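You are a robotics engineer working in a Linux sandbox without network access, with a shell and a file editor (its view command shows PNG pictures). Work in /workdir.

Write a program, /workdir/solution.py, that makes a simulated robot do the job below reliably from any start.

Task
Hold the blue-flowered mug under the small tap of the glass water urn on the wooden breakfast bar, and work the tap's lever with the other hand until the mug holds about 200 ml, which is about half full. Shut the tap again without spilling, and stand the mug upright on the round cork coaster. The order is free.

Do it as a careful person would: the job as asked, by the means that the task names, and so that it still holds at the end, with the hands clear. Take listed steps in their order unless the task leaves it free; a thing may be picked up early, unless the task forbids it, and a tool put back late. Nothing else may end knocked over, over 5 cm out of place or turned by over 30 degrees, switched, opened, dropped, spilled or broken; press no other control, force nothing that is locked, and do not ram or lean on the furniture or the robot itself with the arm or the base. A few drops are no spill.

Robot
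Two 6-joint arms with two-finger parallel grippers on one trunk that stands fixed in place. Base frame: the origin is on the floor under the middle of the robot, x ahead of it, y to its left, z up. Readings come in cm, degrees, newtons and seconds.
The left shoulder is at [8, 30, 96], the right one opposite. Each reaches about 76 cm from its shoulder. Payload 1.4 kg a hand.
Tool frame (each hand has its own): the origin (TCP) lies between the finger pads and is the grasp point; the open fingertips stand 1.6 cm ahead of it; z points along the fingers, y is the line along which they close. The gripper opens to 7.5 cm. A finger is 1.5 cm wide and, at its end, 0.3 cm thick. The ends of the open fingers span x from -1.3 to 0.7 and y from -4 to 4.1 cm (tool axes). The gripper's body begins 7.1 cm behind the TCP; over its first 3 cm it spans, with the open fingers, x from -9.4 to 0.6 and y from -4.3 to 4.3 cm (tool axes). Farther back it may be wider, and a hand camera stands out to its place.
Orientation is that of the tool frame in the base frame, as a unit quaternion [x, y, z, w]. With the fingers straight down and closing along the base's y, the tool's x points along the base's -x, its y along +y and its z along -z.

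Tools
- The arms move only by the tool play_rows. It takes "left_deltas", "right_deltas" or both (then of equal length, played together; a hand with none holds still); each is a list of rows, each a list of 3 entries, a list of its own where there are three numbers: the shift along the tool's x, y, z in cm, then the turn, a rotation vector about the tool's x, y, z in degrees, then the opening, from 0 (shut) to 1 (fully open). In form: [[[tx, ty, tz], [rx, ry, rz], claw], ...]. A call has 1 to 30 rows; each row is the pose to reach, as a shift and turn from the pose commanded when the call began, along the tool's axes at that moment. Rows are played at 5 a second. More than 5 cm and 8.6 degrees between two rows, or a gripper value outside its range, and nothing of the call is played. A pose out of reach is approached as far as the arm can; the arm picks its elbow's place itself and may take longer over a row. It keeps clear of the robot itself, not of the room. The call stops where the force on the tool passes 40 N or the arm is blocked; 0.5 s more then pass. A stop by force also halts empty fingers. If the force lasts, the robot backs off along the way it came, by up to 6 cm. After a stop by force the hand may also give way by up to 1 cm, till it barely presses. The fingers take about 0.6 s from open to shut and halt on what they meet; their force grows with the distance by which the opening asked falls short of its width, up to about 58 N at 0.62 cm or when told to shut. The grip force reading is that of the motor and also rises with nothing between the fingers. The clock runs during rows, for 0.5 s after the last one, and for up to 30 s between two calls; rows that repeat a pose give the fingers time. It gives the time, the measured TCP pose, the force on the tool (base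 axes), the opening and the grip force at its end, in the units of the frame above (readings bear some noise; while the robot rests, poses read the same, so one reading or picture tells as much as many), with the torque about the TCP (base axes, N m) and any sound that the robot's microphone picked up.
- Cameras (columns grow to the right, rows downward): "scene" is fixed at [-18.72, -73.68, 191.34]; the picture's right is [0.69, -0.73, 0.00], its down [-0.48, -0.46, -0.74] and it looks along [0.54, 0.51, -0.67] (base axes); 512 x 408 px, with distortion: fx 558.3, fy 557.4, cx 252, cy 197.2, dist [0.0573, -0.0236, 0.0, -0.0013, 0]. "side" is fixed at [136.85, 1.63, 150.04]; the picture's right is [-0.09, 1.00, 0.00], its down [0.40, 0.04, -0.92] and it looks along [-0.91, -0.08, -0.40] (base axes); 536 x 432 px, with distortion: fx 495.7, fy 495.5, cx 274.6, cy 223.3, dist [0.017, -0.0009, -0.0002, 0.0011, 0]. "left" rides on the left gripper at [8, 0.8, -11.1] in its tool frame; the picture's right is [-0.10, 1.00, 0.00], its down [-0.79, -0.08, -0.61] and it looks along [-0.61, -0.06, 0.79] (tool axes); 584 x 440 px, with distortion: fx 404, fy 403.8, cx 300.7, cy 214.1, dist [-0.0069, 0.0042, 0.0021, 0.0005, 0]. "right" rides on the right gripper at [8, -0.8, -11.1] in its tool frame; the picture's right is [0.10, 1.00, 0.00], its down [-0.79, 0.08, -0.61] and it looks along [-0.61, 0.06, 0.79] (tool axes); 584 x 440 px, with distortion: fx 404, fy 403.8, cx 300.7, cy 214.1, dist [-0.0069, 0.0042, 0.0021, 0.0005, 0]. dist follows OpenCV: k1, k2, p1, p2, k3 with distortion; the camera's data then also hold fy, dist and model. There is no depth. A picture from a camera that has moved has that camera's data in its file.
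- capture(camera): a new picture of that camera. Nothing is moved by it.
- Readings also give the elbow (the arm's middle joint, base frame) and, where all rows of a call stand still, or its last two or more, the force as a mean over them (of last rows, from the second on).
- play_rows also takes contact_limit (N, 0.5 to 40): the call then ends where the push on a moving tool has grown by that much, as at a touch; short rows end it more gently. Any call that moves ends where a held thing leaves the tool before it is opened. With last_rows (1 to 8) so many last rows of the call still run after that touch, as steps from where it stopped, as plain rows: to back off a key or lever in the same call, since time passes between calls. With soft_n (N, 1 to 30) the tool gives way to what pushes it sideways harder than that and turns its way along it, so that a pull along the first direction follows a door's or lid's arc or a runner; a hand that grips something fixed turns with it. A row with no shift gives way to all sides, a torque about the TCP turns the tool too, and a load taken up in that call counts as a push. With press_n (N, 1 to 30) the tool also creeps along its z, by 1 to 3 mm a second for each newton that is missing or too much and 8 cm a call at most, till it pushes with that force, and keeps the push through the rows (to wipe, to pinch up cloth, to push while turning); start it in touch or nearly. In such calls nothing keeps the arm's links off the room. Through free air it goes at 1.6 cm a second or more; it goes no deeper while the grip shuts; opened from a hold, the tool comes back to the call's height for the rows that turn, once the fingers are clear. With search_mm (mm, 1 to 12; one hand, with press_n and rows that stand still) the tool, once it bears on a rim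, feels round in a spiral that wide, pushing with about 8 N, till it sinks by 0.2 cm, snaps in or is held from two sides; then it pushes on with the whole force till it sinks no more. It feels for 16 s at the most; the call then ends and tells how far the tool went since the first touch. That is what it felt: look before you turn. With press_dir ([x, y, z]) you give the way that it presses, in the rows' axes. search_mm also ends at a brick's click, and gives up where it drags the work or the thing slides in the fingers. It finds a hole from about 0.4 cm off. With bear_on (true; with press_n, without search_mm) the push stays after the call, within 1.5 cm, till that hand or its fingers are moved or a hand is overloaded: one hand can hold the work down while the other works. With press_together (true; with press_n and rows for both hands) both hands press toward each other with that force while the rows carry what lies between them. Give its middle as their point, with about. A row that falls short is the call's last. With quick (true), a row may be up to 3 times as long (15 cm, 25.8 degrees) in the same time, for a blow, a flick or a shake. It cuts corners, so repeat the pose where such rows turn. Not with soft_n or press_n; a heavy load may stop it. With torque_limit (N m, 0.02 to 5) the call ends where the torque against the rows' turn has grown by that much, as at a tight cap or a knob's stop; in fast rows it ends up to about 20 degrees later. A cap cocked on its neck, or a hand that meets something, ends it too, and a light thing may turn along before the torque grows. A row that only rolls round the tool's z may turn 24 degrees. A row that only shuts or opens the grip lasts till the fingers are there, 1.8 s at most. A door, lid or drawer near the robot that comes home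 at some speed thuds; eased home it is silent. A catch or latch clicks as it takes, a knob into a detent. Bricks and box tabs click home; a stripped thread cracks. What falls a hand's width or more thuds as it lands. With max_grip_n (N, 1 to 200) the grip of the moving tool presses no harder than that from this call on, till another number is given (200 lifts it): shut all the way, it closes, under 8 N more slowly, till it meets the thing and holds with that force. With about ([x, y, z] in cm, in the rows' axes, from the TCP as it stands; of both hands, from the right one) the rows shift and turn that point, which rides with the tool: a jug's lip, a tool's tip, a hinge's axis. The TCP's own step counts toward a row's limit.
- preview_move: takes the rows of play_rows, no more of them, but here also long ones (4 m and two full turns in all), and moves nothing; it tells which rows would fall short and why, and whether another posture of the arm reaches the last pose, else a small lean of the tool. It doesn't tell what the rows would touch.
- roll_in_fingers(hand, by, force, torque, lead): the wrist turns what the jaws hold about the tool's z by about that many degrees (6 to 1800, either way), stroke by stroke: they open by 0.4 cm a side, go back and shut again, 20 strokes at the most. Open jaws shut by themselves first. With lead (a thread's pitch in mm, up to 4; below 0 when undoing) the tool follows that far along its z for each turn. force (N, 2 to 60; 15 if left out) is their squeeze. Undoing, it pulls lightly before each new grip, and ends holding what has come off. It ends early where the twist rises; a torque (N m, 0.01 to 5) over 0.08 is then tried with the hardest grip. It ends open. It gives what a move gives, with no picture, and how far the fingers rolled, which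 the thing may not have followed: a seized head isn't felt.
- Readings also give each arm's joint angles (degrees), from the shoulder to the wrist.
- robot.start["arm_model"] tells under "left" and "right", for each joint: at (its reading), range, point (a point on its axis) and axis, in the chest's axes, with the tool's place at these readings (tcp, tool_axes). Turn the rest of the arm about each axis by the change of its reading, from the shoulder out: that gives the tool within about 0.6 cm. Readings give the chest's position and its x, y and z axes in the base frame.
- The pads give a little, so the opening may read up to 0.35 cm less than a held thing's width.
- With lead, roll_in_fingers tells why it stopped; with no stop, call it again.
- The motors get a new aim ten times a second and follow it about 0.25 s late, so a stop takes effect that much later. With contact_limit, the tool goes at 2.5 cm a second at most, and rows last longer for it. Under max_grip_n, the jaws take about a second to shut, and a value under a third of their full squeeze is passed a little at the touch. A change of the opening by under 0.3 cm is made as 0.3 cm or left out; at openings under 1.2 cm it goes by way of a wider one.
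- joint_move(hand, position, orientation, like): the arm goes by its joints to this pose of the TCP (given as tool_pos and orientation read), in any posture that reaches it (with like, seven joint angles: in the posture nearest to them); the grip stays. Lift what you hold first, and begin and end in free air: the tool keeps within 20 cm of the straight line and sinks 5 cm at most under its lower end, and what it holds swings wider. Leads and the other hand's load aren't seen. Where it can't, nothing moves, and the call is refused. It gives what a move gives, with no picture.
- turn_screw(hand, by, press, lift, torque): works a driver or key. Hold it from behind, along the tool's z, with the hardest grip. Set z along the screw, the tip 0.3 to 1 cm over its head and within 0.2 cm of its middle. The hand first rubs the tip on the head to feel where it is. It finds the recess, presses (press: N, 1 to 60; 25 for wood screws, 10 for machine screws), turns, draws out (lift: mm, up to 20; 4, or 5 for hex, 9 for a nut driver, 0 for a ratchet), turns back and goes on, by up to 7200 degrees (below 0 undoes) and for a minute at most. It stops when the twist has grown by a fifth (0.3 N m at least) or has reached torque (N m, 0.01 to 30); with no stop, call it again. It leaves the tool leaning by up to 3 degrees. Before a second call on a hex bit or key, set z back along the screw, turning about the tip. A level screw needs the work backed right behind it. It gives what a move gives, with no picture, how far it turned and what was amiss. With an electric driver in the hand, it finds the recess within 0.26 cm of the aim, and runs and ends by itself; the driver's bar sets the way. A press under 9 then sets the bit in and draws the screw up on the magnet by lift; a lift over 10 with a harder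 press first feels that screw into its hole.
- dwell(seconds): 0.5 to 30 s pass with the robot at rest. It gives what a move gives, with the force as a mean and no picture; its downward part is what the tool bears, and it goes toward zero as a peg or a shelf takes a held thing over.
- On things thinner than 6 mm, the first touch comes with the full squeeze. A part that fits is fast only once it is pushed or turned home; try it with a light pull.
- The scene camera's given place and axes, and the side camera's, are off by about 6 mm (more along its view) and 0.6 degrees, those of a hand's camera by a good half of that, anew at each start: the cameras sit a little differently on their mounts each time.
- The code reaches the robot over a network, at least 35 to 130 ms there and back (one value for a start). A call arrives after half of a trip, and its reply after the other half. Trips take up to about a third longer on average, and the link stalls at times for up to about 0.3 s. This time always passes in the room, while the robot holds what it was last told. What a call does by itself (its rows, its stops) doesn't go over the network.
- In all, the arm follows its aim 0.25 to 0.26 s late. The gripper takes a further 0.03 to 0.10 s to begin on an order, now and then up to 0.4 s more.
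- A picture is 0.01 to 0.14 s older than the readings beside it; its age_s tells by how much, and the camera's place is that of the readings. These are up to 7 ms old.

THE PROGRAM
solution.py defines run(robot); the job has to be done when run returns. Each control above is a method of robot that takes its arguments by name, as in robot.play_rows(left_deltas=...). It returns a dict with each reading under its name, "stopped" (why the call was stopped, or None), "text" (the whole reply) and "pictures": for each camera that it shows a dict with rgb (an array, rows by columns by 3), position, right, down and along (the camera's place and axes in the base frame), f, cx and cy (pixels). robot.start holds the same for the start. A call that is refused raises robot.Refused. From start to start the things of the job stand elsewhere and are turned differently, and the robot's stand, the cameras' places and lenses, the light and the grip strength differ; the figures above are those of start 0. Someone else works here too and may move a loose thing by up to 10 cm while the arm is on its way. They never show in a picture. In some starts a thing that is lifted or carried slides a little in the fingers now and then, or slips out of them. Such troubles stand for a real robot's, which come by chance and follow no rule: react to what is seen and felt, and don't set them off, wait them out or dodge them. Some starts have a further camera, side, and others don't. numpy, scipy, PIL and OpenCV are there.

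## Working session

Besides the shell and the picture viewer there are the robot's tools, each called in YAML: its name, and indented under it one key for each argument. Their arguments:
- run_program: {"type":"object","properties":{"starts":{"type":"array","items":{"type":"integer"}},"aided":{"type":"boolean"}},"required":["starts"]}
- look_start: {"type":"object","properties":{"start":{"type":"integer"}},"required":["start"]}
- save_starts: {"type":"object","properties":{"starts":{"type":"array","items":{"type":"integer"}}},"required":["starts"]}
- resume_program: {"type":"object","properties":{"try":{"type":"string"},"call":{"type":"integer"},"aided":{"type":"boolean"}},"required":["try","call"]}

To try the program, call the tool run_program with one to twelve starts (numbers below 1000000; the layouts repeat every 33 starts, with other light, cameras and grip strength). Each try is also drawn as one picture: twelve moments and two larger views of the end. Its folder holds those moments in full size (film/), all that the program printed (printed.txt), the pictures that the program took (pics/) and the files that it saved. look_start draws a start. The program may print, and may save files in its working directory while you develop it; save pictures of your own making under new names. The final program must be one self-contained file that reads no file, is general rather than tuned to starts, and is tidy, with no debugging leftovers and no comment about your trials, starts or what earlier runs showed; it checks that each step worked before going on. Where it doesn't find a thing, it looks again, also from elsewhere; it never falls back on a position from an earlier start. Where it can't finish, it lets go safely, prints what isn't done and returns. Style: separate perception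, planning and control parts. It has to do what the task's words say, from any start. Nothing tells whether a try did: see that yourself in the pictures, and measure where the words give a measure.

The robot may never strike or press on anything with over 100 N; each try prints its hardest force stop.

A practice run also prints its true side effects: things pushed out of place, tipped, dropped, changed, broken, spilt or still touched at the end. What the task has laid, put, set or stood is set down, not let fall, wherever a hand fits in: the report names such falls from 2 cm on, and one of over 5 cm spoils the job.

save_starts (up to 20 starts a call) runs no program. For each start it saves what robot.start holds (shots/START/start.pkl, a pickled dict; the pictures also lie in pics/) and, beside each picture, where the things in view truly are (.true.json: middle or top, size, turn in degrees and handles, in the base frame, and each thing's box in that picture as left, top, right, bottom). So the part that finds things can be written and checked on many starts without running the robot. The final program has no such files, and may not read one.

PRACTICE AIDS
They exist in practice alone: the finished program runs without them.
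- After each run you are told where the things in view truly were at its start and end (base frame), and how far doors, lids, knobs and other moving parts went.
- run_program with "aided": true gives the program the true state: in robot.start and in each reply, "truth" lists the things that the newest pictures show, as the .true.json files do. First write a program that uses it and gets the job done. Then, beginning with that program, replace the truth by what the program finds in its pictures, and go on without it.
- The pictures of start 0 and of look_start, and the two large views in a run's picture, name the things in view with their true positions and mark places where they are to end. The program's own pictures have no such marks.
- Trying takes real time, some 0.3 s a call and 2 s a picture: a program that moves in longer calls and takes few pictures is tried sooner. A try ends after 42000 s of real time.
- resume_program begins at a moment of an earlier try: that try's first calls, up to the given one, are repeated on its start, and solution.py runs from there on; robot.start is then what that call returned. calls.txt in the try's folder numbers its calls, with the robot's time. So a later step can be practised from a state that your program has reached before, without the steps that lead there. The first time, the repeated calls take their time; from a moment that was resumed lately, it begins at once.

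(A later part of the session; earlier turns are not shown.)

```bash
cd /workdir && cat src/30_bar.py src/35_mug.py src/40_urn.py src/60_control.py
```

```text
# =====================================================================
# Perception: the bar and the coaster
# =====================================================================

BAR_WIDTH = 56.0
COASTER_RADIUS, COASTER_HEIGHT = 4.55, 0.7


@dataclass
class Bar:
    """The bar's top. Its frame has x pointing out over the near end, y along that end, and z = 0 on the top."""
    pose: np.ndarray

    @property
    def top(self):
        return self.pose[2, 3]

    def inset(self, points):
        """How far inside the top's edges points lie."""
        local = carry(inverse(self.pose), points)
        return np.minimum(-local[..., 0], BAR_WIDTH / 2 - np.abs(local[..., 1]))

    def sheet(self, step, length=48.0):
        """Points that cover the near part of the top."""
        return carry(self.pose, grid(np.arange(-length, 0, step), np.arange(-BAR_WIDTH / 2, BAR_WIDTH / 2, step)))


def matched_spots(views, pairs):
    """Where the matched rays cross."""
    spots = []
    for a, b, first, second in pairs:
        ra, rb = first @ views[a].pose[:3, :3].T, second @ views[b].pose[:3, :3].T
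        normal, line = np.cross(ra, rb), views[b].eye - views[a].eye
        sine = np.linalg.norm(normal, axis=1) + 1e-9
        far = (np.cross(line, rb) * normal).sum(1) / sine ** 2
        spots.append((views[a].eye + far[:, None] * ra)[(sine > 0.15) & (np.abs(normal @ line) < 0.3 * sine) & (far > 10)])
    return np.vstack(spots)


def laid_flat(view, image, points):
    """An image's values at a sheet of points, and where the view shows them."""
    pixels, shown = view.locate(points)
    return cv2.remap(image, pixels.astype(np.float32), None, cv2.INTER_LINEAR), shown


def likeness(views, points, spots):
    """The share of the views in which points have the colour that the spots have there."""
    total = count = np.zeros(points.shape[:2])
    for view in views:
        tone = np.dstack([view.light / 0.35, view.cool / 0.12, view.green / 0.07])
        known, shown = laid_flat(view, tone, spots[None])
        if shown.sum() >= 20:
            found, seen = laid_flat(view, tone, points)
            total = total + seen * np.exp(-0.25 * ((found - np.median(known[shown], 0)) ** 2).sum(-1))
            count = count + seen
    return total / np.maximum(count, 2)


def find_bar(views, pairs):
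    """The bar's top is the level on which most matched spots lie, as far as it keeps their colour."""
    spots = matched_spots(views, pairs)
    spots = spots[(spots[:, 0] > 30) & (spots[:, 0] < 85) & (np.abs(spots[:, 1]) < 50) & (spots[:, 2] > 70)]
    near = np.abs(spots[:, None, 2] - spots[:, 2]) < 0.6
    if len(spots) == 0 or near.sum(1).max() < 40:
        return None
    spots = spots[near[near.sum(1).argmax()]]
    middle = np.median(spots, 0)
    steps = np.arange(-60, 60, 0.5)
    gain = likeness(views, middle + grid(steps, steps), spots) - 0.5
    best = (0.0, None)
    for heading in np.arange(110.0, 250.5, 1.0):
        cells = sample(gain.T, (grid(steps[20:-20], steps)[..., :2] @ turn(2, heading)[:2, :2].T + 60) * 2)
        sums = ndimage.uniform_filter1d(cells.cumsum(0), int(2 * BAR_WIDTH) + 1, 1, mode="nearest")
        sums[60:] -= 0.5 * sums[:-60].copy()
        end, across = np.unravel_index(sums.argmax(), sums.shape)
        if sums[end, across] > best[0]:
            best = (sums[end, across], frame(middle, turn(2, heading)) @ frame((steps[20 + end], steps[across], 0)))
    return Bar(best[1]) if best[0] > 5 else None


def fit_coaster(views, place, spread=0.8):
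    """The middle of the coaster's top, if it lies near the place."""
    rim = Edges.ring(COASTER_RADIUS, 0.0, np.arange(0, 360, 6.0))
    shift, share, seen = fit_outline(views, lambda x, view: rim.moved(frame(place + x)), lambda drop: drop("light") / 0.2,
                                     (spread, spread, 0.2), (0, 1))
    note("   fit_coaster", [v.name for v in views], shift, round(share, 2), seen)
    return place + shift if share > 0.35 and seen >= 20 else None


def find_coaster(views, bar):
    """The coaster is the light brown disc on the bar."""
    places = bar.sheet(0.7, 42.0) + COASTER_HEIGHT * UP
    around = level(np.arange(0, 360, 20.0))
    steps, count = 0.0, 0.0
    for view in views:
        inner, seen = view.values("light", places[:, :, None] + (COASTER_RADIUS - 0.9) * around)
        outer, too = view.values("light", places[:, :, None] + (COASTER_RADIUS + 1.1) * around)
        brown = view.values("china", places[:, :, None] + (COASTER_RADIUS - 0.9) * around)[0] < 0.75
        steps = steps + (seen & too) * np.where(brown, np.clip((inner - outer) / 0.2, -1, 1), -0.3)
        count = count + (seen & too)
    scores = np.sort(steps / np.maximum(count, max(1, len(views) / 5)), -1)[..., :-3].mean(-1)
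    note("   find_coaster", scores.max().round(2))
    return fit_coaster(views, places.reshape(-1, 3)[scores.argmax()]) if scores.max() > 0.35 else None


# =====================================================================
# Perception: the mug and the water in it
# =====================================================================

# The mug's frame has its origin in the middle of the foot and x towards the handle.
MUG_HEIGHT, MUG_FOOT, MUG_RIM, MUG_WALL, MUG_FLOOR = 10.0, 3.08, 4.22, 0.25, 0.65
HANDLE = np.array([(4.3, 0, 8.7), (5.9, 0, 9.15), (7.1, 0, 8.6), (7.75, 0, 7.2), (6.4, 0, 4.1), (3.8, 0, 2.5)])


def mug_radius(height):
    return MUG_FOOT + (MUG_RIM - MUG_FOOT) * height / MUG_HEIGHT


def mug_hull(pose):
    around = level(np.arange(0, 360, 15))
    return carry(pose, np.vstack([MUG_FOOT * around, MUG_RIM * around + MUG_HEIGHT * UP]))


def mug_outline(pose, view):
    """The silhouette of the mug's body."""
    eye = carry(inverse(pose), view.eye)
    facing = bearing(eye)
    half = np.degrees(np.arccos(np.clip(mug_radius(eye[2]) / np.hypot(*eye[:2]), -1, 1)))
    arc = np.linspace(-0.95, 0.95, 20)
    flanks = [Edges.line(MUG_FOOT * out, MUG_RIM * out + MUG_HEIGHT * UP, out, 24)
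              for out in level(facing + half * np.array([-1, 1]))]
    foot = Edges.ring(MUG_FOOT, 0.1, facing + arc * half)
    rim = Edges.ring(MUG_RIM, MUG_HEIGHT - 0.1, facing + (180 + arc * (180 - half) if eye[2] > MUG_HEIGHT else arc * half))
    return Edges.join(flanks + [replace(foot, out=foot.out - 2 * UP), replace(rim, out=rim.out + 3 * UP)]).moved(pose)


def fit_mug(views, pose, tilt=0.1, shift=1.0, height=0.4):
    """The mug's pose, if it is near the given one; its handle's bearing is left as it is."""
    def placed(x):
        return pose @ frame(5 * UP) @ nudge((x[0], x[1], 0, *x[2:])) @ frame(-5 * UP)

    x, share, seen = fit_outline(views, lambda x, view: mug_outline(placed(x), view), lambda drop: drop("china") / 0.5,
                                 (tilt, tilt, shift, shift, height), (2, 3, 4))
    inside = carry(placed(x), 0.8 * mug_hull(frame()) * (1, 1, 0) + np.linspace(1, 9.8, 48)[:, None] * UP)
    china, shown = np.sum([view.values("china", inside) for view in views], (0, 2))
    note("   fit_mug", [v.name for v in views] if len(views) < 4 else len(views), x, round(share, 2), seen, round(china / max(shown, 1), 2), shown)
    return placed(x) if share > 0.25 and seen >= 20 and china > 0.8 * shown else None


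def mug_scores(view, places):
    """How much a view looks like the blue and white mug standing at each of the places."""
    toward = unit((view.eye - places) * (1, 1, 0))[..., None, :]
    across = np.cross(toward, UP)
    heights, offsets = (a.reshape(-1, 1) for a in np.meshgrid([1.5, 3.5, 5.5, 7.5, 9.0], [-0.65, 0.0, 0.65]))
    inside = places[..., None, :] + heights * UP + mug_radius(heights) * (offsets * across + 0.6 * toward)
    heights, offsets = (a.reshape(-1, 1) for a in np.meshgrid([0.5, 3.0, 5.5, 8.0], [-1.35, 1.35]))
    outside = places[..., None, :] + np.concatenate([heights * UP + mug_radius(heights) * offsets * across,
                                                     5.0 * toward + np.array([[-1.5], [1.5]]) * across], -2)
    china, shown = view.values("china", inside)
    beside, clear = view.values("china", outside)
    flowers = np.minimum(view.values("blue", inside)[0].mean(-1) / 0.1, 1)
    return 2 * (china - 0.8 * shown).mean(-1) + (0.6 * clear - beside).mean(-1) + 0.4 * flowers


def handle_scores(view, pose, bearings):
    """How much a view shows a handle at each of the bearings, which are counted from the pose's x."""
    line = np.vstack([np.linspace(a, b, 5, endpoint=False) for a, b in zip(HANDLE, HANDLE[1:])])
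    points = carry(pose, line @ np.swapaxes(turn(2, bearings), 1, 2))
    across = unit(np.cross(np.gradient(points, axis=1), points - view.eye))
    middle, shown = view.values("china", points)
    beside_body = middle - 0.4 - 0.3 * sum(view.values("china", points + s * across)[0] for s in (-0.75, 0.75))
    light = [view.values("light", points + s * across)[0] for s in (-0.6, -0.15, 0.15, 0.6)]
    ridge = np.clip(np.minimum(light[1] - light[0], light[2] - light[3]) / 0.3, -0.3, 1) - view.values("blue", points)[0]
    in_front = (points - pose[:3, 3]) @ unit((view.eye - pose[:3, 3]) * (1, 1, 0)) > 3
    over_body = sample(view.shadow(mug_hull(pose)).astype(np.float32), view.project(points)) > 0.5
    return (shown * np.where(over_body, 0.4 * in_front * ridge, beside_body)).mean(1)


def with_handle(views, pose, trust=0.0):
    """The mug's pose turned to where the views show its handle; trust is how much its present bearing counts."""
    bearings = np.arange(-180, 180, 2.0)
    votes = trust * np.exp(-0.5 * (bearings / 15) ** 2)
    for view in views:
        own = fit_mug([view], pose, shift=0.4, height=0.3)
        if own is not None:
            votes += handle_scores(view, own, bearings)
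    votes = ndimage.gaussian_filter1d(votes, 1.5, mode="wrap")
    best = bearings[votes.argmax()]
    note("   handle", best, votes.max().round(2), votes[np.abs(wrap(bearings - best)) > 25].max().round(2))
    sure = votes.max() > votes[np.abs(wrap(bearings - best)) > 25].max() + 0.08
    return pose @ frame(axes=turn(2, best)) if sure else None


def find_mug(views, bar):
    """The pose of the mug, wherever it stands on the bar."""
    places = bar.sheet(1.0, 42.0) + 0.3 * UP
    scores = sum(mug_scores(view, places) for view in views)
    note("   find_mug", scores.max().round(2))
    pose = fit_mug(views, frame(places.reshape(-1, 3)[scores.argmax()]), shift=1.5) if scores.max() > 0.7 else None
    return None if pose is None else with_handle(views, pose)


def volume_at(height):
    """What the mug holds when the water stands at a height over its foot."""
    a, b = mug_radius(MUG_FLOOR) - MUG_WALL, mug_radius(height) - MUG_WALL
    return np.pi / 3 * (height - MUG_FLOOR) * (a * a + a * b + b * b)


def water_in(view, pose):
    """The volume of water, from the dark, greenish line that its surface draws round the far inner wall."""
    eye = carry(inverse(pose), view.eye)
    heights = np.arange(1.5, 9.6, 0.05)
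    out = level(bearing(eye) + 180 + np.linspace(-75, 75, 61))
    z = (heights[:, None] - (mug_radius(heights)[:, None] - MUG_WALL) * (out @ pose[2, :3]))[..., None]
    rings = (mug_radius(z) - MUG_WALL) * out + z * UP
    at_rim = rings + (eye - rings) * (MUG_HEIGHT - z) / (eye[2] - z)
    light, shown = view.values("light", carry(pose, rings))
    green = view.values("green", carry(pose, rings))[0]
    shown &= np.hypot(at_rim[..., 0], at_rim[..., 1]) < MUG_RIM - MUG_WALL - 0.2
    line = light[10:] + light[:-10] - 2 * light[5:-5] + 2 * (green[4:-6] - green[10:])
    shown = shown[10:] & shown[5:-5] & shown[:-10]
    strength = np.array([np.median(row[ok]) if ok.sum() >= 12 else 0.0 for row, ok in zip(line, shown)])
    clear = (strength == ndimage.maximum_filter1d(strength, 21)) & (strength > max(0.08, 0.55 * strength.max()))
    note("   water", [(round(h, 2), round(s, 2)) for h, s in zip(heights[5:-5].tolist(), strength.tolist()) if s > 0.04 and s == strength[np.abs(heights[5:-5] - h) < 0.5].max()], "lowest", heights[5:-5][shown.sum(1) >= 12][:1])
    return float(volume_at(heights[5:-5][clear][-1] + 0.1)) if clear.any() else None


# =====================================================================
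# Perception: the urn and its tap
# =====================================================================

# The urn's frame has its origin on the bar under the lever's pivot and x along the shut lever.
URN_AXIS = np.array([-12.3, 0.0, 0.0])
STAND_RADIUS, STAND_UNDER, STAND_TOP = 9.85, 12.35, 13.85
LEGS = URN_AXIS + 8.0 * level(np.arange(45, 360, 90))
GLASS_RADIUS, GLASS_TOP = 8.75, 25.0
PIPE_HEIGHT, PIPE_RADIUS = 15.8, 0.66
SPOUT = np.array([1.5, 0.0, 13.6])
LEVER_HEIGHT, LEVER_LENGTH, LEVER_RADIUS = 18.15, 4.96, 0.47


def stand_outline(eye):
    facing = bearing(eye - URN_AXIS) + np.linspace(-60, 60, 20)
    parts = [Edges.ring(STAND_RADIUS, z, facing).moved(frame(URN_AXIS)) for z in (STAND_UNDER, STAND_TOP)]
    for leg in LEGS:
        edges = Edges.rod(leg + 0.5 * UP, leg + STAND_UNDER * UP, 1.05, eye, 8)
        sight = edges.points + (eye - edges.points) * (STAND_UNDER - edges.points[:, 2:]) / (eye[2] - edges.points[:, 2:])
        parts.append(replace(edges, seen=np.hypot(*(sight - URN_AXIS)[:, :2].T) > STAND_RADIUS + 0.3))
    return Edges.join(parts)


def lever_outline(eye, angle):
    lever = level(angle)
    tip = LEVER_LENGTH * lever + LEVER_HEIGHT * UP
    end = 0.3 * unit(np.cross(lever, eye - tip))
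    return Edges.join([Edges.rod(tip - 5.2 * lever, tip - 0.3 * lever, LEVER_RADIUS, eye, 16),
                       Edges.line(tip - end, tip + end, lever, 4)])


def tap_outline(eye):
    return Edges.join([lever_outline(eye, 0.0), Edges.rod((-3.2, 0, PIPE_HEIGHT), (-0.9, 0, PIPE_HEIGHT), PIPE_RADIUS, eye, 6),
                       Edges.rod(SPOUT + 0.2 * UP, SPOUT + 1.1 * UP, PIPE_RADIUS, eye, 4)])


def any_edge(drop):
    return np.hypot(drop("light"), drop("cool")) / 0.3


def urn_hull(pose):
    around = level(np.arange(0, 360, 15))
    return carry(pose, URN_AXIS + np.vstack([STAND_RADIUS * around + STAND_UNDER * UP, GLASS_RADIUS * around + GLASS_TOP * UP]))


def fit_urn(views, pose, turned=2.0, shift=1.0, height=0.5):
    """The urn's pose, if it is near the given one."""
    def placed(x):
        return pose @ frame(URN_AXIS / 2) @ frame(x[1:], turn(2, x[0])) @ frame(-URN_AXIS / 2)

    def outline(x, view):
        eye = carry(inverse(placed(x)), view.eye)
        return Edges.join([stand_outline(eye), tap_outline(eye)]).moved(placed(x))

    x, share, seen = fit_outline(views, outline, any_edge, (turned, shift, shift, height), (1, 2, 3))
    note("   fit_urn", [v.name for v in views] if len(views) < 4 else len(views), x, round(share, 2), seen)
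    return placed(x) if share > 0.4 and seen >= 40 else None


def lever_angle(view, urn):
    """How far the lever stands open."""
    angles = np.arange(-6, 50, 1.0)
    scores = []
    for angle in angles:
        edges = lever_outline(carry(inverse(urn), view.eye), angle).moved(urn)
        strength = edge_profiles(view, edges, any_edge, np.arange(-1, 1.1, 0.5))[2]
        scores.append((np.minimum(strength, 2).mean(1) * view.locate(edges.points)[1]).mean())
    note("   lever", angles[np.argmax(scores)], np.max(scores).round(2))
    return angles[np.argmax(scores)]


def urn_scores(view, places):
    """How much a view looks like the urn, clear water over a wooden stand, with its axis at each of the places."""
    toward = unit((view.eye - places) * (1, 1, 0))[..., None, :]
    angles = np.radians(np.linspace(-65, 65, 7))[:, None]
    out = np.cos(angles) * toward + np.sin(angles) * np.cross(toward, UP)
    score = 0.0
    for radius, height, sign in ((STAND_RADIUS, 13.1, -2), (GLASS_RADIUS, 16.0, 1), (GLASS_RADIUS, 19.0, 0.5), (GLASS_RADIUS, 22.0, 0.5)):
        china, shown = view.values("china", places[..., None, :] + radius * out + height * UP)
        score = score + sign * (china - 0.65 * shown).mean(-1)
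    return score


def find_urn(views, bar):
    """The urn's pose; the search begins with the tap pointing at the bar's near end."""
    places = bar.sheet(1.0)
    scores = sum(urn_scores(view, places) for view in views)
    return fit_urn(views, frame(places.reshape(-1, 3)[scores.argmax()], bar.pose[:3, :3]) @ frame(-URN_AXIS), 4.0, 1.6)


# =====================================================================
# Control
# =====================================================================

class Hand:
    """One hand. Poses are true poses; the command leads them by what the soft joints give."""

    def __init__(self, body, side):
        self.body, self.side, self.arm = body, side, body.rig.arms[side]
        self.aim = read_pose(body.reading, side)
        self.claw = 1.0
        self.weight, self.centre = 0.0, np.zeros(3)
        self.trim = np.zeros(6)

    @property
    def pose(self):
        return self.arm.true(read_pose(self.body.reading, self.side))

    @property
    def joints(self):
        return self.arm.joints(self.pose)

    @property
    def gap(self):
        return self.body.reading[f"{self.side}_finger_gap"]

    def command(self, pose, weight=None):
        sag = self.arm.sag(pose, self.weight if weight is None else weight, self.centre)
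        return self.arm.offset_by(pose, sag + self.trim - self.arm.offsets)

    def look(self):
        return self.body.look(self.side)

    def follow(self, poses, weight=None, **options):
        """Plays a pose a row; the weight borne changes evenly to the one given."""
        weights = np.linspace(self.weight, self.weight if weight is None else weight, len(poses) + 1)[1:]
        self.weight = weights[-1]
        return self.body.play({self.side: [self.command(p, w) for p, w in zip(poses, weights)]}, **options)

    def straight(self, *goals, cm=1.5, degrees=4.0, **options):
        path = [self.pose]
        for goal in goals:
            path += between(path[-1], goal, cm, degrees)
        return self.follow(path[1:], **options)

    def settle(self, goal, within=0.2, tries=4):
        """Takes up what joint friction leaves of a move."""
        for _ in range(tries):
            far, angle = apart(self.pose, goal)
            if far < within and angle < 1.2:
                break
            self.trim += np.clip(self.arm.joints(goal) - self.joints, -1, 1)
            self.follow([goal] * 2)

    def fingers(self, gap, **options):
        self.claw = float(np.clip(gap / 7.5, 0.0, 1.0))
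        self.body.play({self.side: [self.aim] * 3}, **options)
        return self.gap


class Body:
    """The link to the robot: plays rows for the hands and takes pictures."""

    def __init__(self, robot, rig):
        self.robot, self.rig, self.reading = robot, rig, robot.start
        self.hands = {side: Hand(self, side) for side in SIDES}

    def look(self, name):
        picture = self.robot.capture(camera=name)["pictures"][name]
        return self.rig.view(name, picture, self.hands[name].gap if name in SIDES else None)

    def play(self, commands, **options):
        """Plays one commanded pose a row for each hand named; returns why the robot stopped, if it did."""
        rows = {}
        for side, poses in commands.items():
            rows[side] = [self.hands[side].aim]
            for pose in poses:
                rows[side] += between(rows[side][-1], pose, 4.8, 8.2)
        count = max(map(len, rows.values()))
        for first in range(1, count, 30):
            deltas = {}
            for side, poses in rows.items():
                hand = self.hands[side]
                aims = [poses[min(k, len(poses) - 1)] for k in range(first, min(first + 30, count))]
                steps = [inverse(hand.aim) @ aim for aim in aims]
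                deltas[f"{side}_deltas"] = [[s[:3, 3].tolist(), rotvec(s[:3, :3]).tolist(), hand.claw] for s in steps]
                hand.aim = aims[-1]
            self.reading = self.robot.play_rows(**deltas, **options)
            why = self.reading["stopped"] or next((key for key in self.reading if "out of reach" in key), None)
            if why:
                for side in commands:
                    self.hands[side].aim = self.hands[side].command(self.hands[side].pose)
                return why
        return None
```

```bash
cd /workdir && cat dev/rec.py dev/lib.py dev/mk.sh dev/mkres.py dev/sh.py; echo ------; cat dev/e9.py; echo -----; cat dev/e10.py; echo; cat dev/t32.py dev/t33.py; echo ----; cat dev/e8.py dev/e7.py
```

```text
import pickle, time
np.set_printoptions(precision=2, suppress=True, linewidth=160)
_OUT = open("out.txt", "w")
def note(*a):
    _OUT.write(" ".join(str(x) for x in a) + "\n"); _OUT.flush()
class Rec:
    def __init__(self, robot):
        self._r = robot; self.start = robot.start; self.Refused = robot.Refused; self.log = [("start", robot.start)]
        self.truth = {t["name"]: t for t in robot.start.get("truth") or []}
    def __getattr__(self, name):
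        def call(**kw):
            s = getattr(self._r, name)(**kw)
            s = dict(s); s["_kw"] = kw
            self.log.append(("cap:" if name == "capture" else name, s))
            self.truth.update({t["name"]: t for t in s.get("truth") or []})
            if s.get("stopped"): note("STOP", len(self.log) - 1, s["stopped"])
            return s
        return call
    def save(self):
        pickle.dump(self.log, open("log.pkl", "wb"))
def show(h, tag=""):
    s = h.body.reading; side = h.side; P = h.pose
    note(f"#{len(h.body.robot.log)-1} [{s['clock']:.1f}] {tag} {side} p={P[:3,3]} hd={bearing(P[:3,2]):.1f} dq={h.arm.joints(h.aim)-h.arm.joints(read_pose(s,side))} F={s[side+'_contact_force']} T={s[side+'_ft_torque']} gap={s[side+'_finger_gap']} g={s[side+'_grasp_force']}", [k for k in s if ' hand ' in k])
def jpath(arm, q0, q1, cm=3.0, deg=6.0):
    n = 1
    while True:
        P = [arm.pose(q0 + (q1 - q0) * s) for s in np.arange(n + 1) / n]
        w = max(max(a / cm, b / deg) for a, b in (apart(x, y) for x, y in zip(P, P[1:])))
        if w <= 1: return P[1:]
        n = max(n + 1, int(n * w))
SURVEY = [((36, 38, 120), 20, 50, 95, 1), ((34, 18, 122), 0, 55, 105, 0), ((34, 28, 134), -5, 70, 110, 0), ((36, 24, 116), -10, 42, 45, 1),
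          ((36, 26, 118), -35, 55, 0, 1), ((34, 26, 117), 0, 42, -75, 0), ((34, 34, 118), -15, 50, 75, 0)]
def survey(b, calibrate=True):
    rig = b.rig; SG = {"left": 1, "right": -1}; H = b.hands
    views = [rig.view(n, p) for n, p in b.robot.start["pictures"].items() if n not in SIDES]
    paths = {}
    for s in SIDES:
        T = H[s].pose; a = frame((28, T[1, 3], 90), T[:3, :3]); d = frame((28, T[1, 3], 104), hand_axes(0, 20)); c = frame((30, 34 * SG[s], 116), hand_axes(0, 50, 30 * SG[s]))
        paths[s] = between(T, a, 3, 6) + between(a, d, 3, 6) + between(d, c, 3, 6)
    b.play(paths)
    for (x, y, z), hd, pi, ro, claw in SURVEY:
        for s in SIDES: H[s].claw = 1.0 if claw else 0.0
        b.play({s: jpath(rig.arms[s], H[s].joints, rig.arms[s].joints(frame((x, y * SG[s], z), hand_axes(hd * SG[s], pi, ro * SG[s])))) for s in SIDES})
        views += [b.look(s) for s in SIDES]
    if calibrate:
        note(rig.calibrate(views, matched_sights(views)), [rig.arms[s].offsets for s in SIDES], rig.mounts)
        pickle.dump(dict(off={s: rig.arms[s].offsets for s in SIDES}, mounts=rig.mounts), open("rig.pkl", "wb"))
    return views
def look_pose(rig, side, target, dist, azim, elev, tilt=8):
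    c = np.array(target) + dist * (level(azim) * np.cos(np.radians(elev)) + UP * np.sin(np.radians(elev)))
    al = unit(np.array(target) - c); r = unit(np.cross(al, UP)); out = []
    for sp in range(0, 360, 10):
        T = frame(c, np.c_[r, np.cross(al, r), al] @ turn(2, sp) @ turn(0, -tilt)) @ inverse(rig.seats[side])
        out.append((rig.arms[side].slack(rig.arms[side].joints(T)), T))
    return max(out, key=lambda o: o[0])
def jgo(h, T, **kw):
    h.trim[:] = 0; return h.follow(jpath(h.arm, h.joints, h.arm.joints(T), **kw))
def back(P, cm=8): return P @ frame((0, 0, -cm))
def about(c, a): return frame(c, turn(2, a)) @ frame(-np.array(c))
def mug_axis(t): return np.array(t['centre']) - 2.0 * level(t['yaw'])
def truth_urn(T):
    if 'water filter urn tap' in T:
        t=T['water filter urn tap']; p=np.array(t['pivot']); d=bearing(np.array(t['handles'][0])-p)-t['now']; d=round(d/45)*45
    else:
        t=T['water filter urn']; d=t['yaw']-90; p=np.array(t['centre'])+10*level(d)
    return frame((p[0],p[1],95),turn(2,float(d)))
import glob,sys,pickle,json,time
sys.path.insert(0,'/workdir/dev')
for f in sorted(glob.glob('/workdir/src/*.py')): exec(compile(open(f).read(),f,'exec'))
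VERBOSE=[False]
def note(*a):
    if VERBOSE[0]: print(*a)
from sheet import load,sheet
np.set_printoptions(precision=2,suppress=True,linewidth=170)
def tool_of(s,side): return frame(s[side+'_tool_pos'],Rotation.from_quat(s[side+'_orientation']).as_matrix())
def last(L,i): return next(s for _,s in L[i::-1] if 'clock' in s and 'left_tool_pos' in s)
def truth(L,i=None): return {t['name']:t for _,s in L[:None if i is None else i+1] for t in s.get('truth') or []}
def views_of(L,idx,rig):
    V=[]
    for i in idx:
        s=L[i][1]
        for c,p in s['pictures'].items():
            if i==0 and c in SIDES: continue
            v=rig.view(c,p,last(L,i).get(c+'_finger_gap')); v.i=i; V.append(v)
    return V
def circ(c, r, z, n=90):
    a = np.linspace(0, 2 * np.pi, n); return np.c_[c[0] + r * np.cos(a), c[1] + r * np.sin(a), np.full(n, z)]
def draw(im, v, X, col, k=1, off=(0, 0), dots=0):
    uv = (v.project(X) - off + .5) * k - .5
    if dots:
        for u in uv.reshape(-1,2): cv2.circle(im, tuple(np.round(u * 16).astype(int)), int(16*dots), col, -1, cv2.LINE_AA, 4)
    else: cv2.polylines(im, [np.round(uv * 16).astype(np.int32)], False, col, 1, cv2.LINE_AA, 4)
def mug_axis(t): return np.array(t['centre']) - 2.0 * level(t['yaw'])
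import os
def calibrated(name, upto=23, redo=False):
    L=load(name); rig=Rig(L[0][1]); f=f'/workdir/dev/cache/{name}.pkl'; os.makedirs('/workdir/dev/cache',exist_ok=True)
    idx=[i for i in range(min(upto,len(L))) if L[i][1]['pictures']]
    if redo or not os.path.exists(f):
        V=views_of(L,idx,rig); pairs=pickle.load(open(f,'rb'))[2] if os.path.exists(f) else matched_sights(V); rig.n=rig.calibrate(V,pairs)
        pickle.dump(({s:rig.arms[s].offsets for s in SIDES},rig.mounts,pairs),open(f,'wb'))
    off,rig.mounts,rig.pairs=pickle.load(open(f,'rb'))
    for s in SIDES: rig.arms[s].offsets=off[s]
    return L,rig,views_of(L,idx,rig)
def runs(pat): return [os.path.basename(r) for r in sorted(glob.glob('/workdir/runs/'+pat))]
def truth_urn(T):
    if 'water filter urn tap' in T:
        t=T['water filter urn tap']; p=np.array(t['pivot']); d=bearing(np.array(t['handles'][0])-p)-t['now']; d=round(d/45)*45
    elif 'water filter urn' in T:
        t=T['water filter urn']; d=t['yaw']-90; p=np.array(t['centre'])+10*level(d)
    else: return None
    return frame((p[0],p[1],95),turn(2,float(d)))
#!/bin/bash
cd /workdir; cat src/*.py dev/rec.py "$@" > solution.py; python3 -m py_compile solution.py
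# usage: mkres.py <run> : writes dev/res.py, which restores that run's calibration for a resumed experiment
exec(open('/workdir/dev/lib.py').read())
import base64
name=sys.argv[1]; f=f'/workdir/runs/{name}/rig.pkl'
L,rig,V=calibrated(name) if not os.path.exists(f) else (load(name),None,None)
st=pickle.load(open(f,'rb')) if rig is None else dict(off={s:rig.arms[s].offsets for s in SIDES},mounts=rig.mounts)
s0={k:v for k,v in L[0][1].items() if k!='truth'}; s0['pictures']={n:{**p,'rgb':np.zeros((8,8,3),np.uint8)} for n,p in s0['pictures'].items()}
blob=base64.b64encode(pickle.dumps((s0,st,truth(L)))).decode()
open('/workdir/dev/res.py','w').write(f'''
def resumed(robot):
    import base64
    s0, st, tr = pickle.loads(base64.b64decode("{blob}"))
    rig = Rig(s0); rig.mounts = st["mounts"]
    for s in SIDES: rig.arms[s].offsets = st["off"][s]
    robot = Rec(robot); robot.truth = {{**tr, **robot.truth}}
    if "clock" not in robot.start: robot.start = robot.dwell(seconds=0.5)
    b = Body(robot, rig)
    for s in SIDES: b.hands[s].claw = 0.0 if b.reading[s + "_grasp_force"] > 10 else min(1.0, b.hands[s].gap / 7.5)
    return robot, b
''')
import sys,subprocess,glob
sys.path.insert(0,'/workdir/dev')
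from sheet import load
r=sys.argv[1]; cams=sys.argv[2].split(','); L=load(r)
idx=[i for i,(t,s) in enumerate(L) if t.startswith('cap') and list(s['pictures'])[0] in cams]
if len(sys.argv)>3: idx=eval('idx['+sys.argv[3]+']')
subprocess.run(['python3','/workdir/dev/sheet.py',r]+[str(i) for i in idx])
------
def weigh(Lh, H):
    out = []
    for dz in (-1, 1, -1, 1):
        Lh.follow([shifted(H, dz * z * UP) for z in (0.5, 1.2, 1.2, 0.6, 0.0)])
        s = Lh.body.reading; dq = Lh.arm.joints(Lh.aim) - Lh.arm.joints(read_pose(s, 'left')); out.append(np.r_[dq[1:4] / Lh.arm.sag(Lh.pose, 1.0, Lh.centre)[1:4], -s['left_contact_force'][2], Lh.pose[2, 3]])
    out = np.array(out); note('weigh', out.mean(0), 'updown', out[0::2].mean(0) - out[1::2].mean(0), 'rep', out[:2].mean(0) - out[2:].mean(0)); return out.mean(0)
def run(robot):
    robot, b = resumed(robot); rig = b.rig; Lh, R = b.hands['left'], b.hands['right']
    try:
        U = truth_urn(robot.truth); top = carry(U, (3, 0, 10)); piv = U[:3, 3]
        Lh.weight, Lh.centre = 2.7, np.array([-3.0, 0, 5.5]); Lh.aim = Lh.arm.offset_by(read_pose(b.reading, 'left'), np.array([0.2, -1.89, -0.99, -3.37, -0.58, 0.09]))
        H0 = shifted(Lh.pose, (-0.5, 0, -0.1)); c = carry(U, (3.5, 0, 0)); H = about(c, -17) @ H0; note('left slack', Lh.arm.slack(Lh.arm.joints(Lh.command(H)) + Lh.arm.offsets))
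        Lh.follow([about(c, -a) @ H0 for a in np.linspace(0, 17, 8)]); show(Lh, 'turned')
        s, P = look_pose(rig, 'right', top, 25, -125, 50, tilt=12); s2, P2 = look_pose(rig, 'right', top, 24, -110, 60, tilt=12); note(s, s2, P2[:3, 3])
        R.claw = 3 / 7.5
        R.straight(shifted(R.pose, (-3, -3, 6)))
        F = frame(carry(U, (3.3, 0, 18.6 + DZ)), hand_axes(0, 80))
        w0 = weigh(Lh, H)
        for k in range(5):
            jgo(R, shifted(back(F, 6), (0, -4, 1))); R.straight(back(F, 4.5)); R.settle(back(F, 4.5)); R.straight(F, cm=0.7); R.settle(F, 0.3); R.fingers(0); show(R, 'shut'); tapT(b, 'right')
            R.trim[:] = 0
            R.follow([about(piv, x) @ F for x in (7.5, 15, 22.5, 30)] + [about(piv, 30) @ F] * 2); show(R, 'open'); tapT(b, 'right')
            R.follow([about(piv, x) @ F for x in (22, 14, 6, -2.5, -2.5)]); show(R, 'closed'); tapT(b, 'right')
            R.fingers(3); show(R, 'released'); R.straight(back(F, 4.5), shifted(back(F, 6), (0, -4, 1)), cm=1.0); show(Lh, 'left')
            Lh.weight += 0.6; w = weigh(Lh, H); Lh.weight = float(w[2]); weigh(Lh, H)
            jgo(R, back(P, 5)); R.straight(P); tapT(b, 'right')
            if s2 > 0: R.straight(P2); tapT(b, 'right')
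            R.straight(back(P, 5))
    finally:
        robot.save()
-----
def weigh(Lh, H):
    out = []
    for dz in (-1, 1, -1, 1):
        Lh.follow([shifted(H, dz * z * UP) for z in (0.5, 1.2, 1.2, 0.6, 0.0)])
        s = Lh.body.reading; dq = Lh.arm.joints(Lh.aim) - Lh.arm.joints(read_pose(s, 'left')); out.append(np.r_[dq[1:4] / Lh.arm.sag(Lh.pose, 1.0, Lh.centre)[1:4], -s['left_contact_force'][2], Lh.pose[2, 3]])
    out = np.array(out); note('weigh', out.mean(0), 'updown', out[0::2].mean(0) - out[1::2].mean(0), 'rep', out[:2].mean(0) - out[2:].mean(0)); return out.mean(0)
def run(robot):
    robot, b = resumed(robot); rig = b.rig; Lh, R = b.hands['left'], b.hands['right']
    try:
        U = truth_urn(robot.truth); top = carry(U, (3, 0, 10)); piv = U[:3, 3]
        Lh.weight, Lh.centre = 2.7, np.array([-3.0, 0, 5.5]); Lh.aim = Lh.arm.offset_by(read_pose(b.reading, 'left'), np.array([0.2, -1.89, -0.99, -3.37, -0.58, 0.09]))
        H0 = shifted(Lh.pose, (-0.5, 0, -0.1)); c = carry(U, (3.5, 0, 0)); H = about(c, -17) @ H0; note('left slack', Lh.arm.slack(Lh.arm.joints(Lh.command(H)) + Lh.arm.offsets))
        Lh.follow([about(c, -a) @ H0 for a in np.linspace(0, 17, 8)]); show(Lh, 'turned')
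        s, P = look_pose(rig, 'right', top, 25, -125, 50, tilt=12); s2, P2 = look_pose(rig, 'right', top, 24, -110, 60, tilt=12); note(s, s2, P2[:3, 3])
        R.claw = 3 / 7.5
        R.straight(shifted(R.pose, (-3, -3, 6)))
        F = frame(carry(U, (3.3, 0, 18.6 + DZ)), hand_axes(0, 80))
        H = shifted(H, -0.5 * UP); Lh.weight = 2.3; weigh(Lh, H)
        s2, P2 = look_pose(rig, 'right', top, 22, -125, 35, tilt=12); note(s2, P2[:3, 3])
        for ang, secs in ((40, 6), (40, 4), (20, 6), (60, 3), (40, 4), (40, 4)):
            jgo(R, shifted(back(F, 6), (0, -4, 1)), cm=4, deg=8); R.straight(back(F, 4.5), F, cm=1.0); R.settle(F, 0.3, 2); R.fingers(0); show(R, 'shut')
            R.trim[:] = 0; n = int(np.ceil(ang / 7.6))
            R.follow([about(piv, x) @ F for x in np.linspace(0, ang, n + 1)[1:]]); show(R, 'open')
            Lh.follow([H] * int(secs * 5), weight=Lh.weight + 0.003 * ang * (secs + 1)); show(R, 'held')
            R.follow([about(piv, x) @ F for x in np.linspace(ang, -2.5, n + 2)[1:]]); show(R, 'closed')
            R.fingers(3); R.straight(back(F, 4.5), shifted(back(F, 6), (0, -4, 1)), cm=1.5); show(Lh, 'left')
            jgo(R, back(P, 4), cm=4, deg=8); R.straight(P); tapT(b, 'right')
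            if secs == 4: R.straight(back(P2, 3)); tapT(b, 'right')
            R.straight(back(P, 5))
            if ang in (20, 60): weigh(Lh, H); weigh(Lh, H)
    finally:
        robot.save()

exec(open('/workdir/dev/lib.py').read())
S={}
for name in runs('00[56]_*'):
    L,rig,V=calibrated(name); T=truth(L); bar=find_bar(V,rig.pairs); t0=time.time(); U=truth_urn(T); u=find_urn(V,bar)
    for v in V: v.cover(urn_hull(u),np.linalg.norm(carry(u,URN_AXIS+18*UP)-v.eye)+10)
    c=find_coaster(V,bar); m=find_mug(V,bar); t=T['floral mug']; D=inverse(U)@u; k=int(name.split('start')[1])%33
    print(f"{k:2d}",D[:3,3],f'{bearing(D[:3,0]):5.1f} |',c-T['cork coaster']['centre'],'|',m[:3,3]-mug_axis(t)+(0,0,5),f"{wrap(bearing(m[:3,0])-t['yaw']):5.1f} {time.time()-t0:.1f}")
    S[k]=(name,bar.pose,u,c,m)
pickle.dump(S,open('/workdir/dev/scenes.pkl','wb'))
__name__='x'; exec(open('/workdir/dev/t28.py').read()); VERBOSE[0]=True
U=truth_urn(truth(load('008_start3')))
for v,M,name in items:
    P=fit_mug([v],M,2,1,.7); u=fit_urn([v],U); print(name,v.i,water_in(v,P),u is not None and lever_angle(v,u))
----
def run(robot):
    robot, b = resumed(robot); rig = b.rig; Lh, R = b.hands['left'], b.hands['right']
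    try:
        U = truth_urn(robot.truth); top = carry(U, (3, 0, 10)); piv = U[:3, 3]
        Lh.weight, Lh.centre = 2.7, np.array([-3.0, 0, 5.5]); Lh.aim = Lh.command(Lh.pose)
        H = about(carry(U, (3, 0, 0)), -35) @ Lh.pose; note('left slack', Lh.arm.slack(Lh.arm.joints(Lh.command(H)) + Lh.arm.offsets))
        H0 = Lh.pose; Lh.follow([about(carry(U, (3, 0, 0)), -a) @ H0 for a in np.linspace(0, 35, 15)]); show(Lh, 'turned'); Lh.settle(H); show(Lh, 'settled')
        s, P = look_pose(rig, 'right', top, 25, -125, 50, tilt=8)
        R.claw = 3 / 7.5
        R.straight(shifted(R.pose, (-3, -3, 6)))
        F = frame(carry(U, (3.3, 0, 18.6 + DZ)), hand_axes(0, 80)); note('slack', [R.arm.slack(R.arm.joints(about(piv, a) @ F)) for a in (0, 20, 40, 60)])
        jgo(R, shifted(back(F, 6), (0, -4, 1))); R.straight(back(F, 4.5)); R.settle(back(F, 4.5)); tapT(b, 'right')
        R.straight(F, cm=0.5); R.settle(F); show(R, 'fork'); tapT(b, 'right')
        R.fingers(0); show(R, 'shut'); tapT(b, 'right'); a0 = 0
        for a in (10, 20, 30, 40):
            R.follow([about(piv, x) @ F for x in np.linspace(a0, a, 3)[1:]]); a0 = a; show(R, f'a {a}'); tapT(b, 'right'); tapT(b, 'left')
        R.follow([about(piv, x) @ F for x in np.linspace(a0, 0, 7)[1:]]); show(R, 'back'); tapT(b, 'right')
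        for a in (-4, -8):
            R.follow([about(piv, a) @ F] * 2); show(R, f'a {a}'); tapT(b, 'right')
        R.follow([F] * 2); R.fingers(3); R.straight(back(F, 4.5), shifted(back(F, 6), (0, -4, 1)), cm=0.8); show(Lh, 'left')
        jgo(R, back(P, 5)); R.straight(P); tapT(b, 'right')
    finally:
        robot.save()
def run(robot):
    robot, h = resumed(robot); rig = h.rig
    try:
        U = truth_urn(robot.truth); top = carry(U, (3, 0, 10))
        s, P = look_pose(rig, 'right', top, 25, -125, 50, tilt=8); note(s, P[:3, 3])
        h.claw['right'] = 2.4 / 7.5
        h.straight('right', [shifted(h.pose('right'), (-3, -3, 6))])
        jgo(h, 'right', back(P, 5)); h.straight('right', [P]); tapT(h, 'right')
        h.straight('right', [back(P, 5)])
        F = fork(U, 0); note('slack', rig.arms['right'].slack(rig.arms['right'].joints(F)))
        jgo(h, 'right', shifted(back(F, 5), (0, -3, 1))); h.straight('right', [back(F, 4)]); h.settle('right', back(F, 4)); tapT(h, 'right')
        h.straight('right', [F], cm=0.5); h.settle('right', F); show(h, 'right', 'fork'); tapT(h, 'right')
        for a in (10, 20, 30, 40, 50):
            h.straight('right', [fork(U, a)], cm=0.3); show(h, 'right', f'a {a} aim {fork(U, a)[:3, 3]}'); tapT(h, 'right'); tapT(h, 'left')
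        h.straight('right', [fork(U, 20), fork(U, 0), fork(U, -15)], cm=0.5); show(h, 'right', 'back'); tapT(h, 'right')
        for a in (-22, -29):
            h.straight('right', [fork(U, a)], cm=0.3); show(h, 'right', f'a {a} aim {fork(U, a)[:3, 3]}'); tapT(h, 'right')
        h.straight('right', [F, back(F, 4), shifted(back(F, 5), (0, -3, 1))], cm=0.6)
        jgo(h, 'right', back(P, 5)); h.straight('right', [P]); tapT(h, 'right')
    finally:
        robot.save()
```

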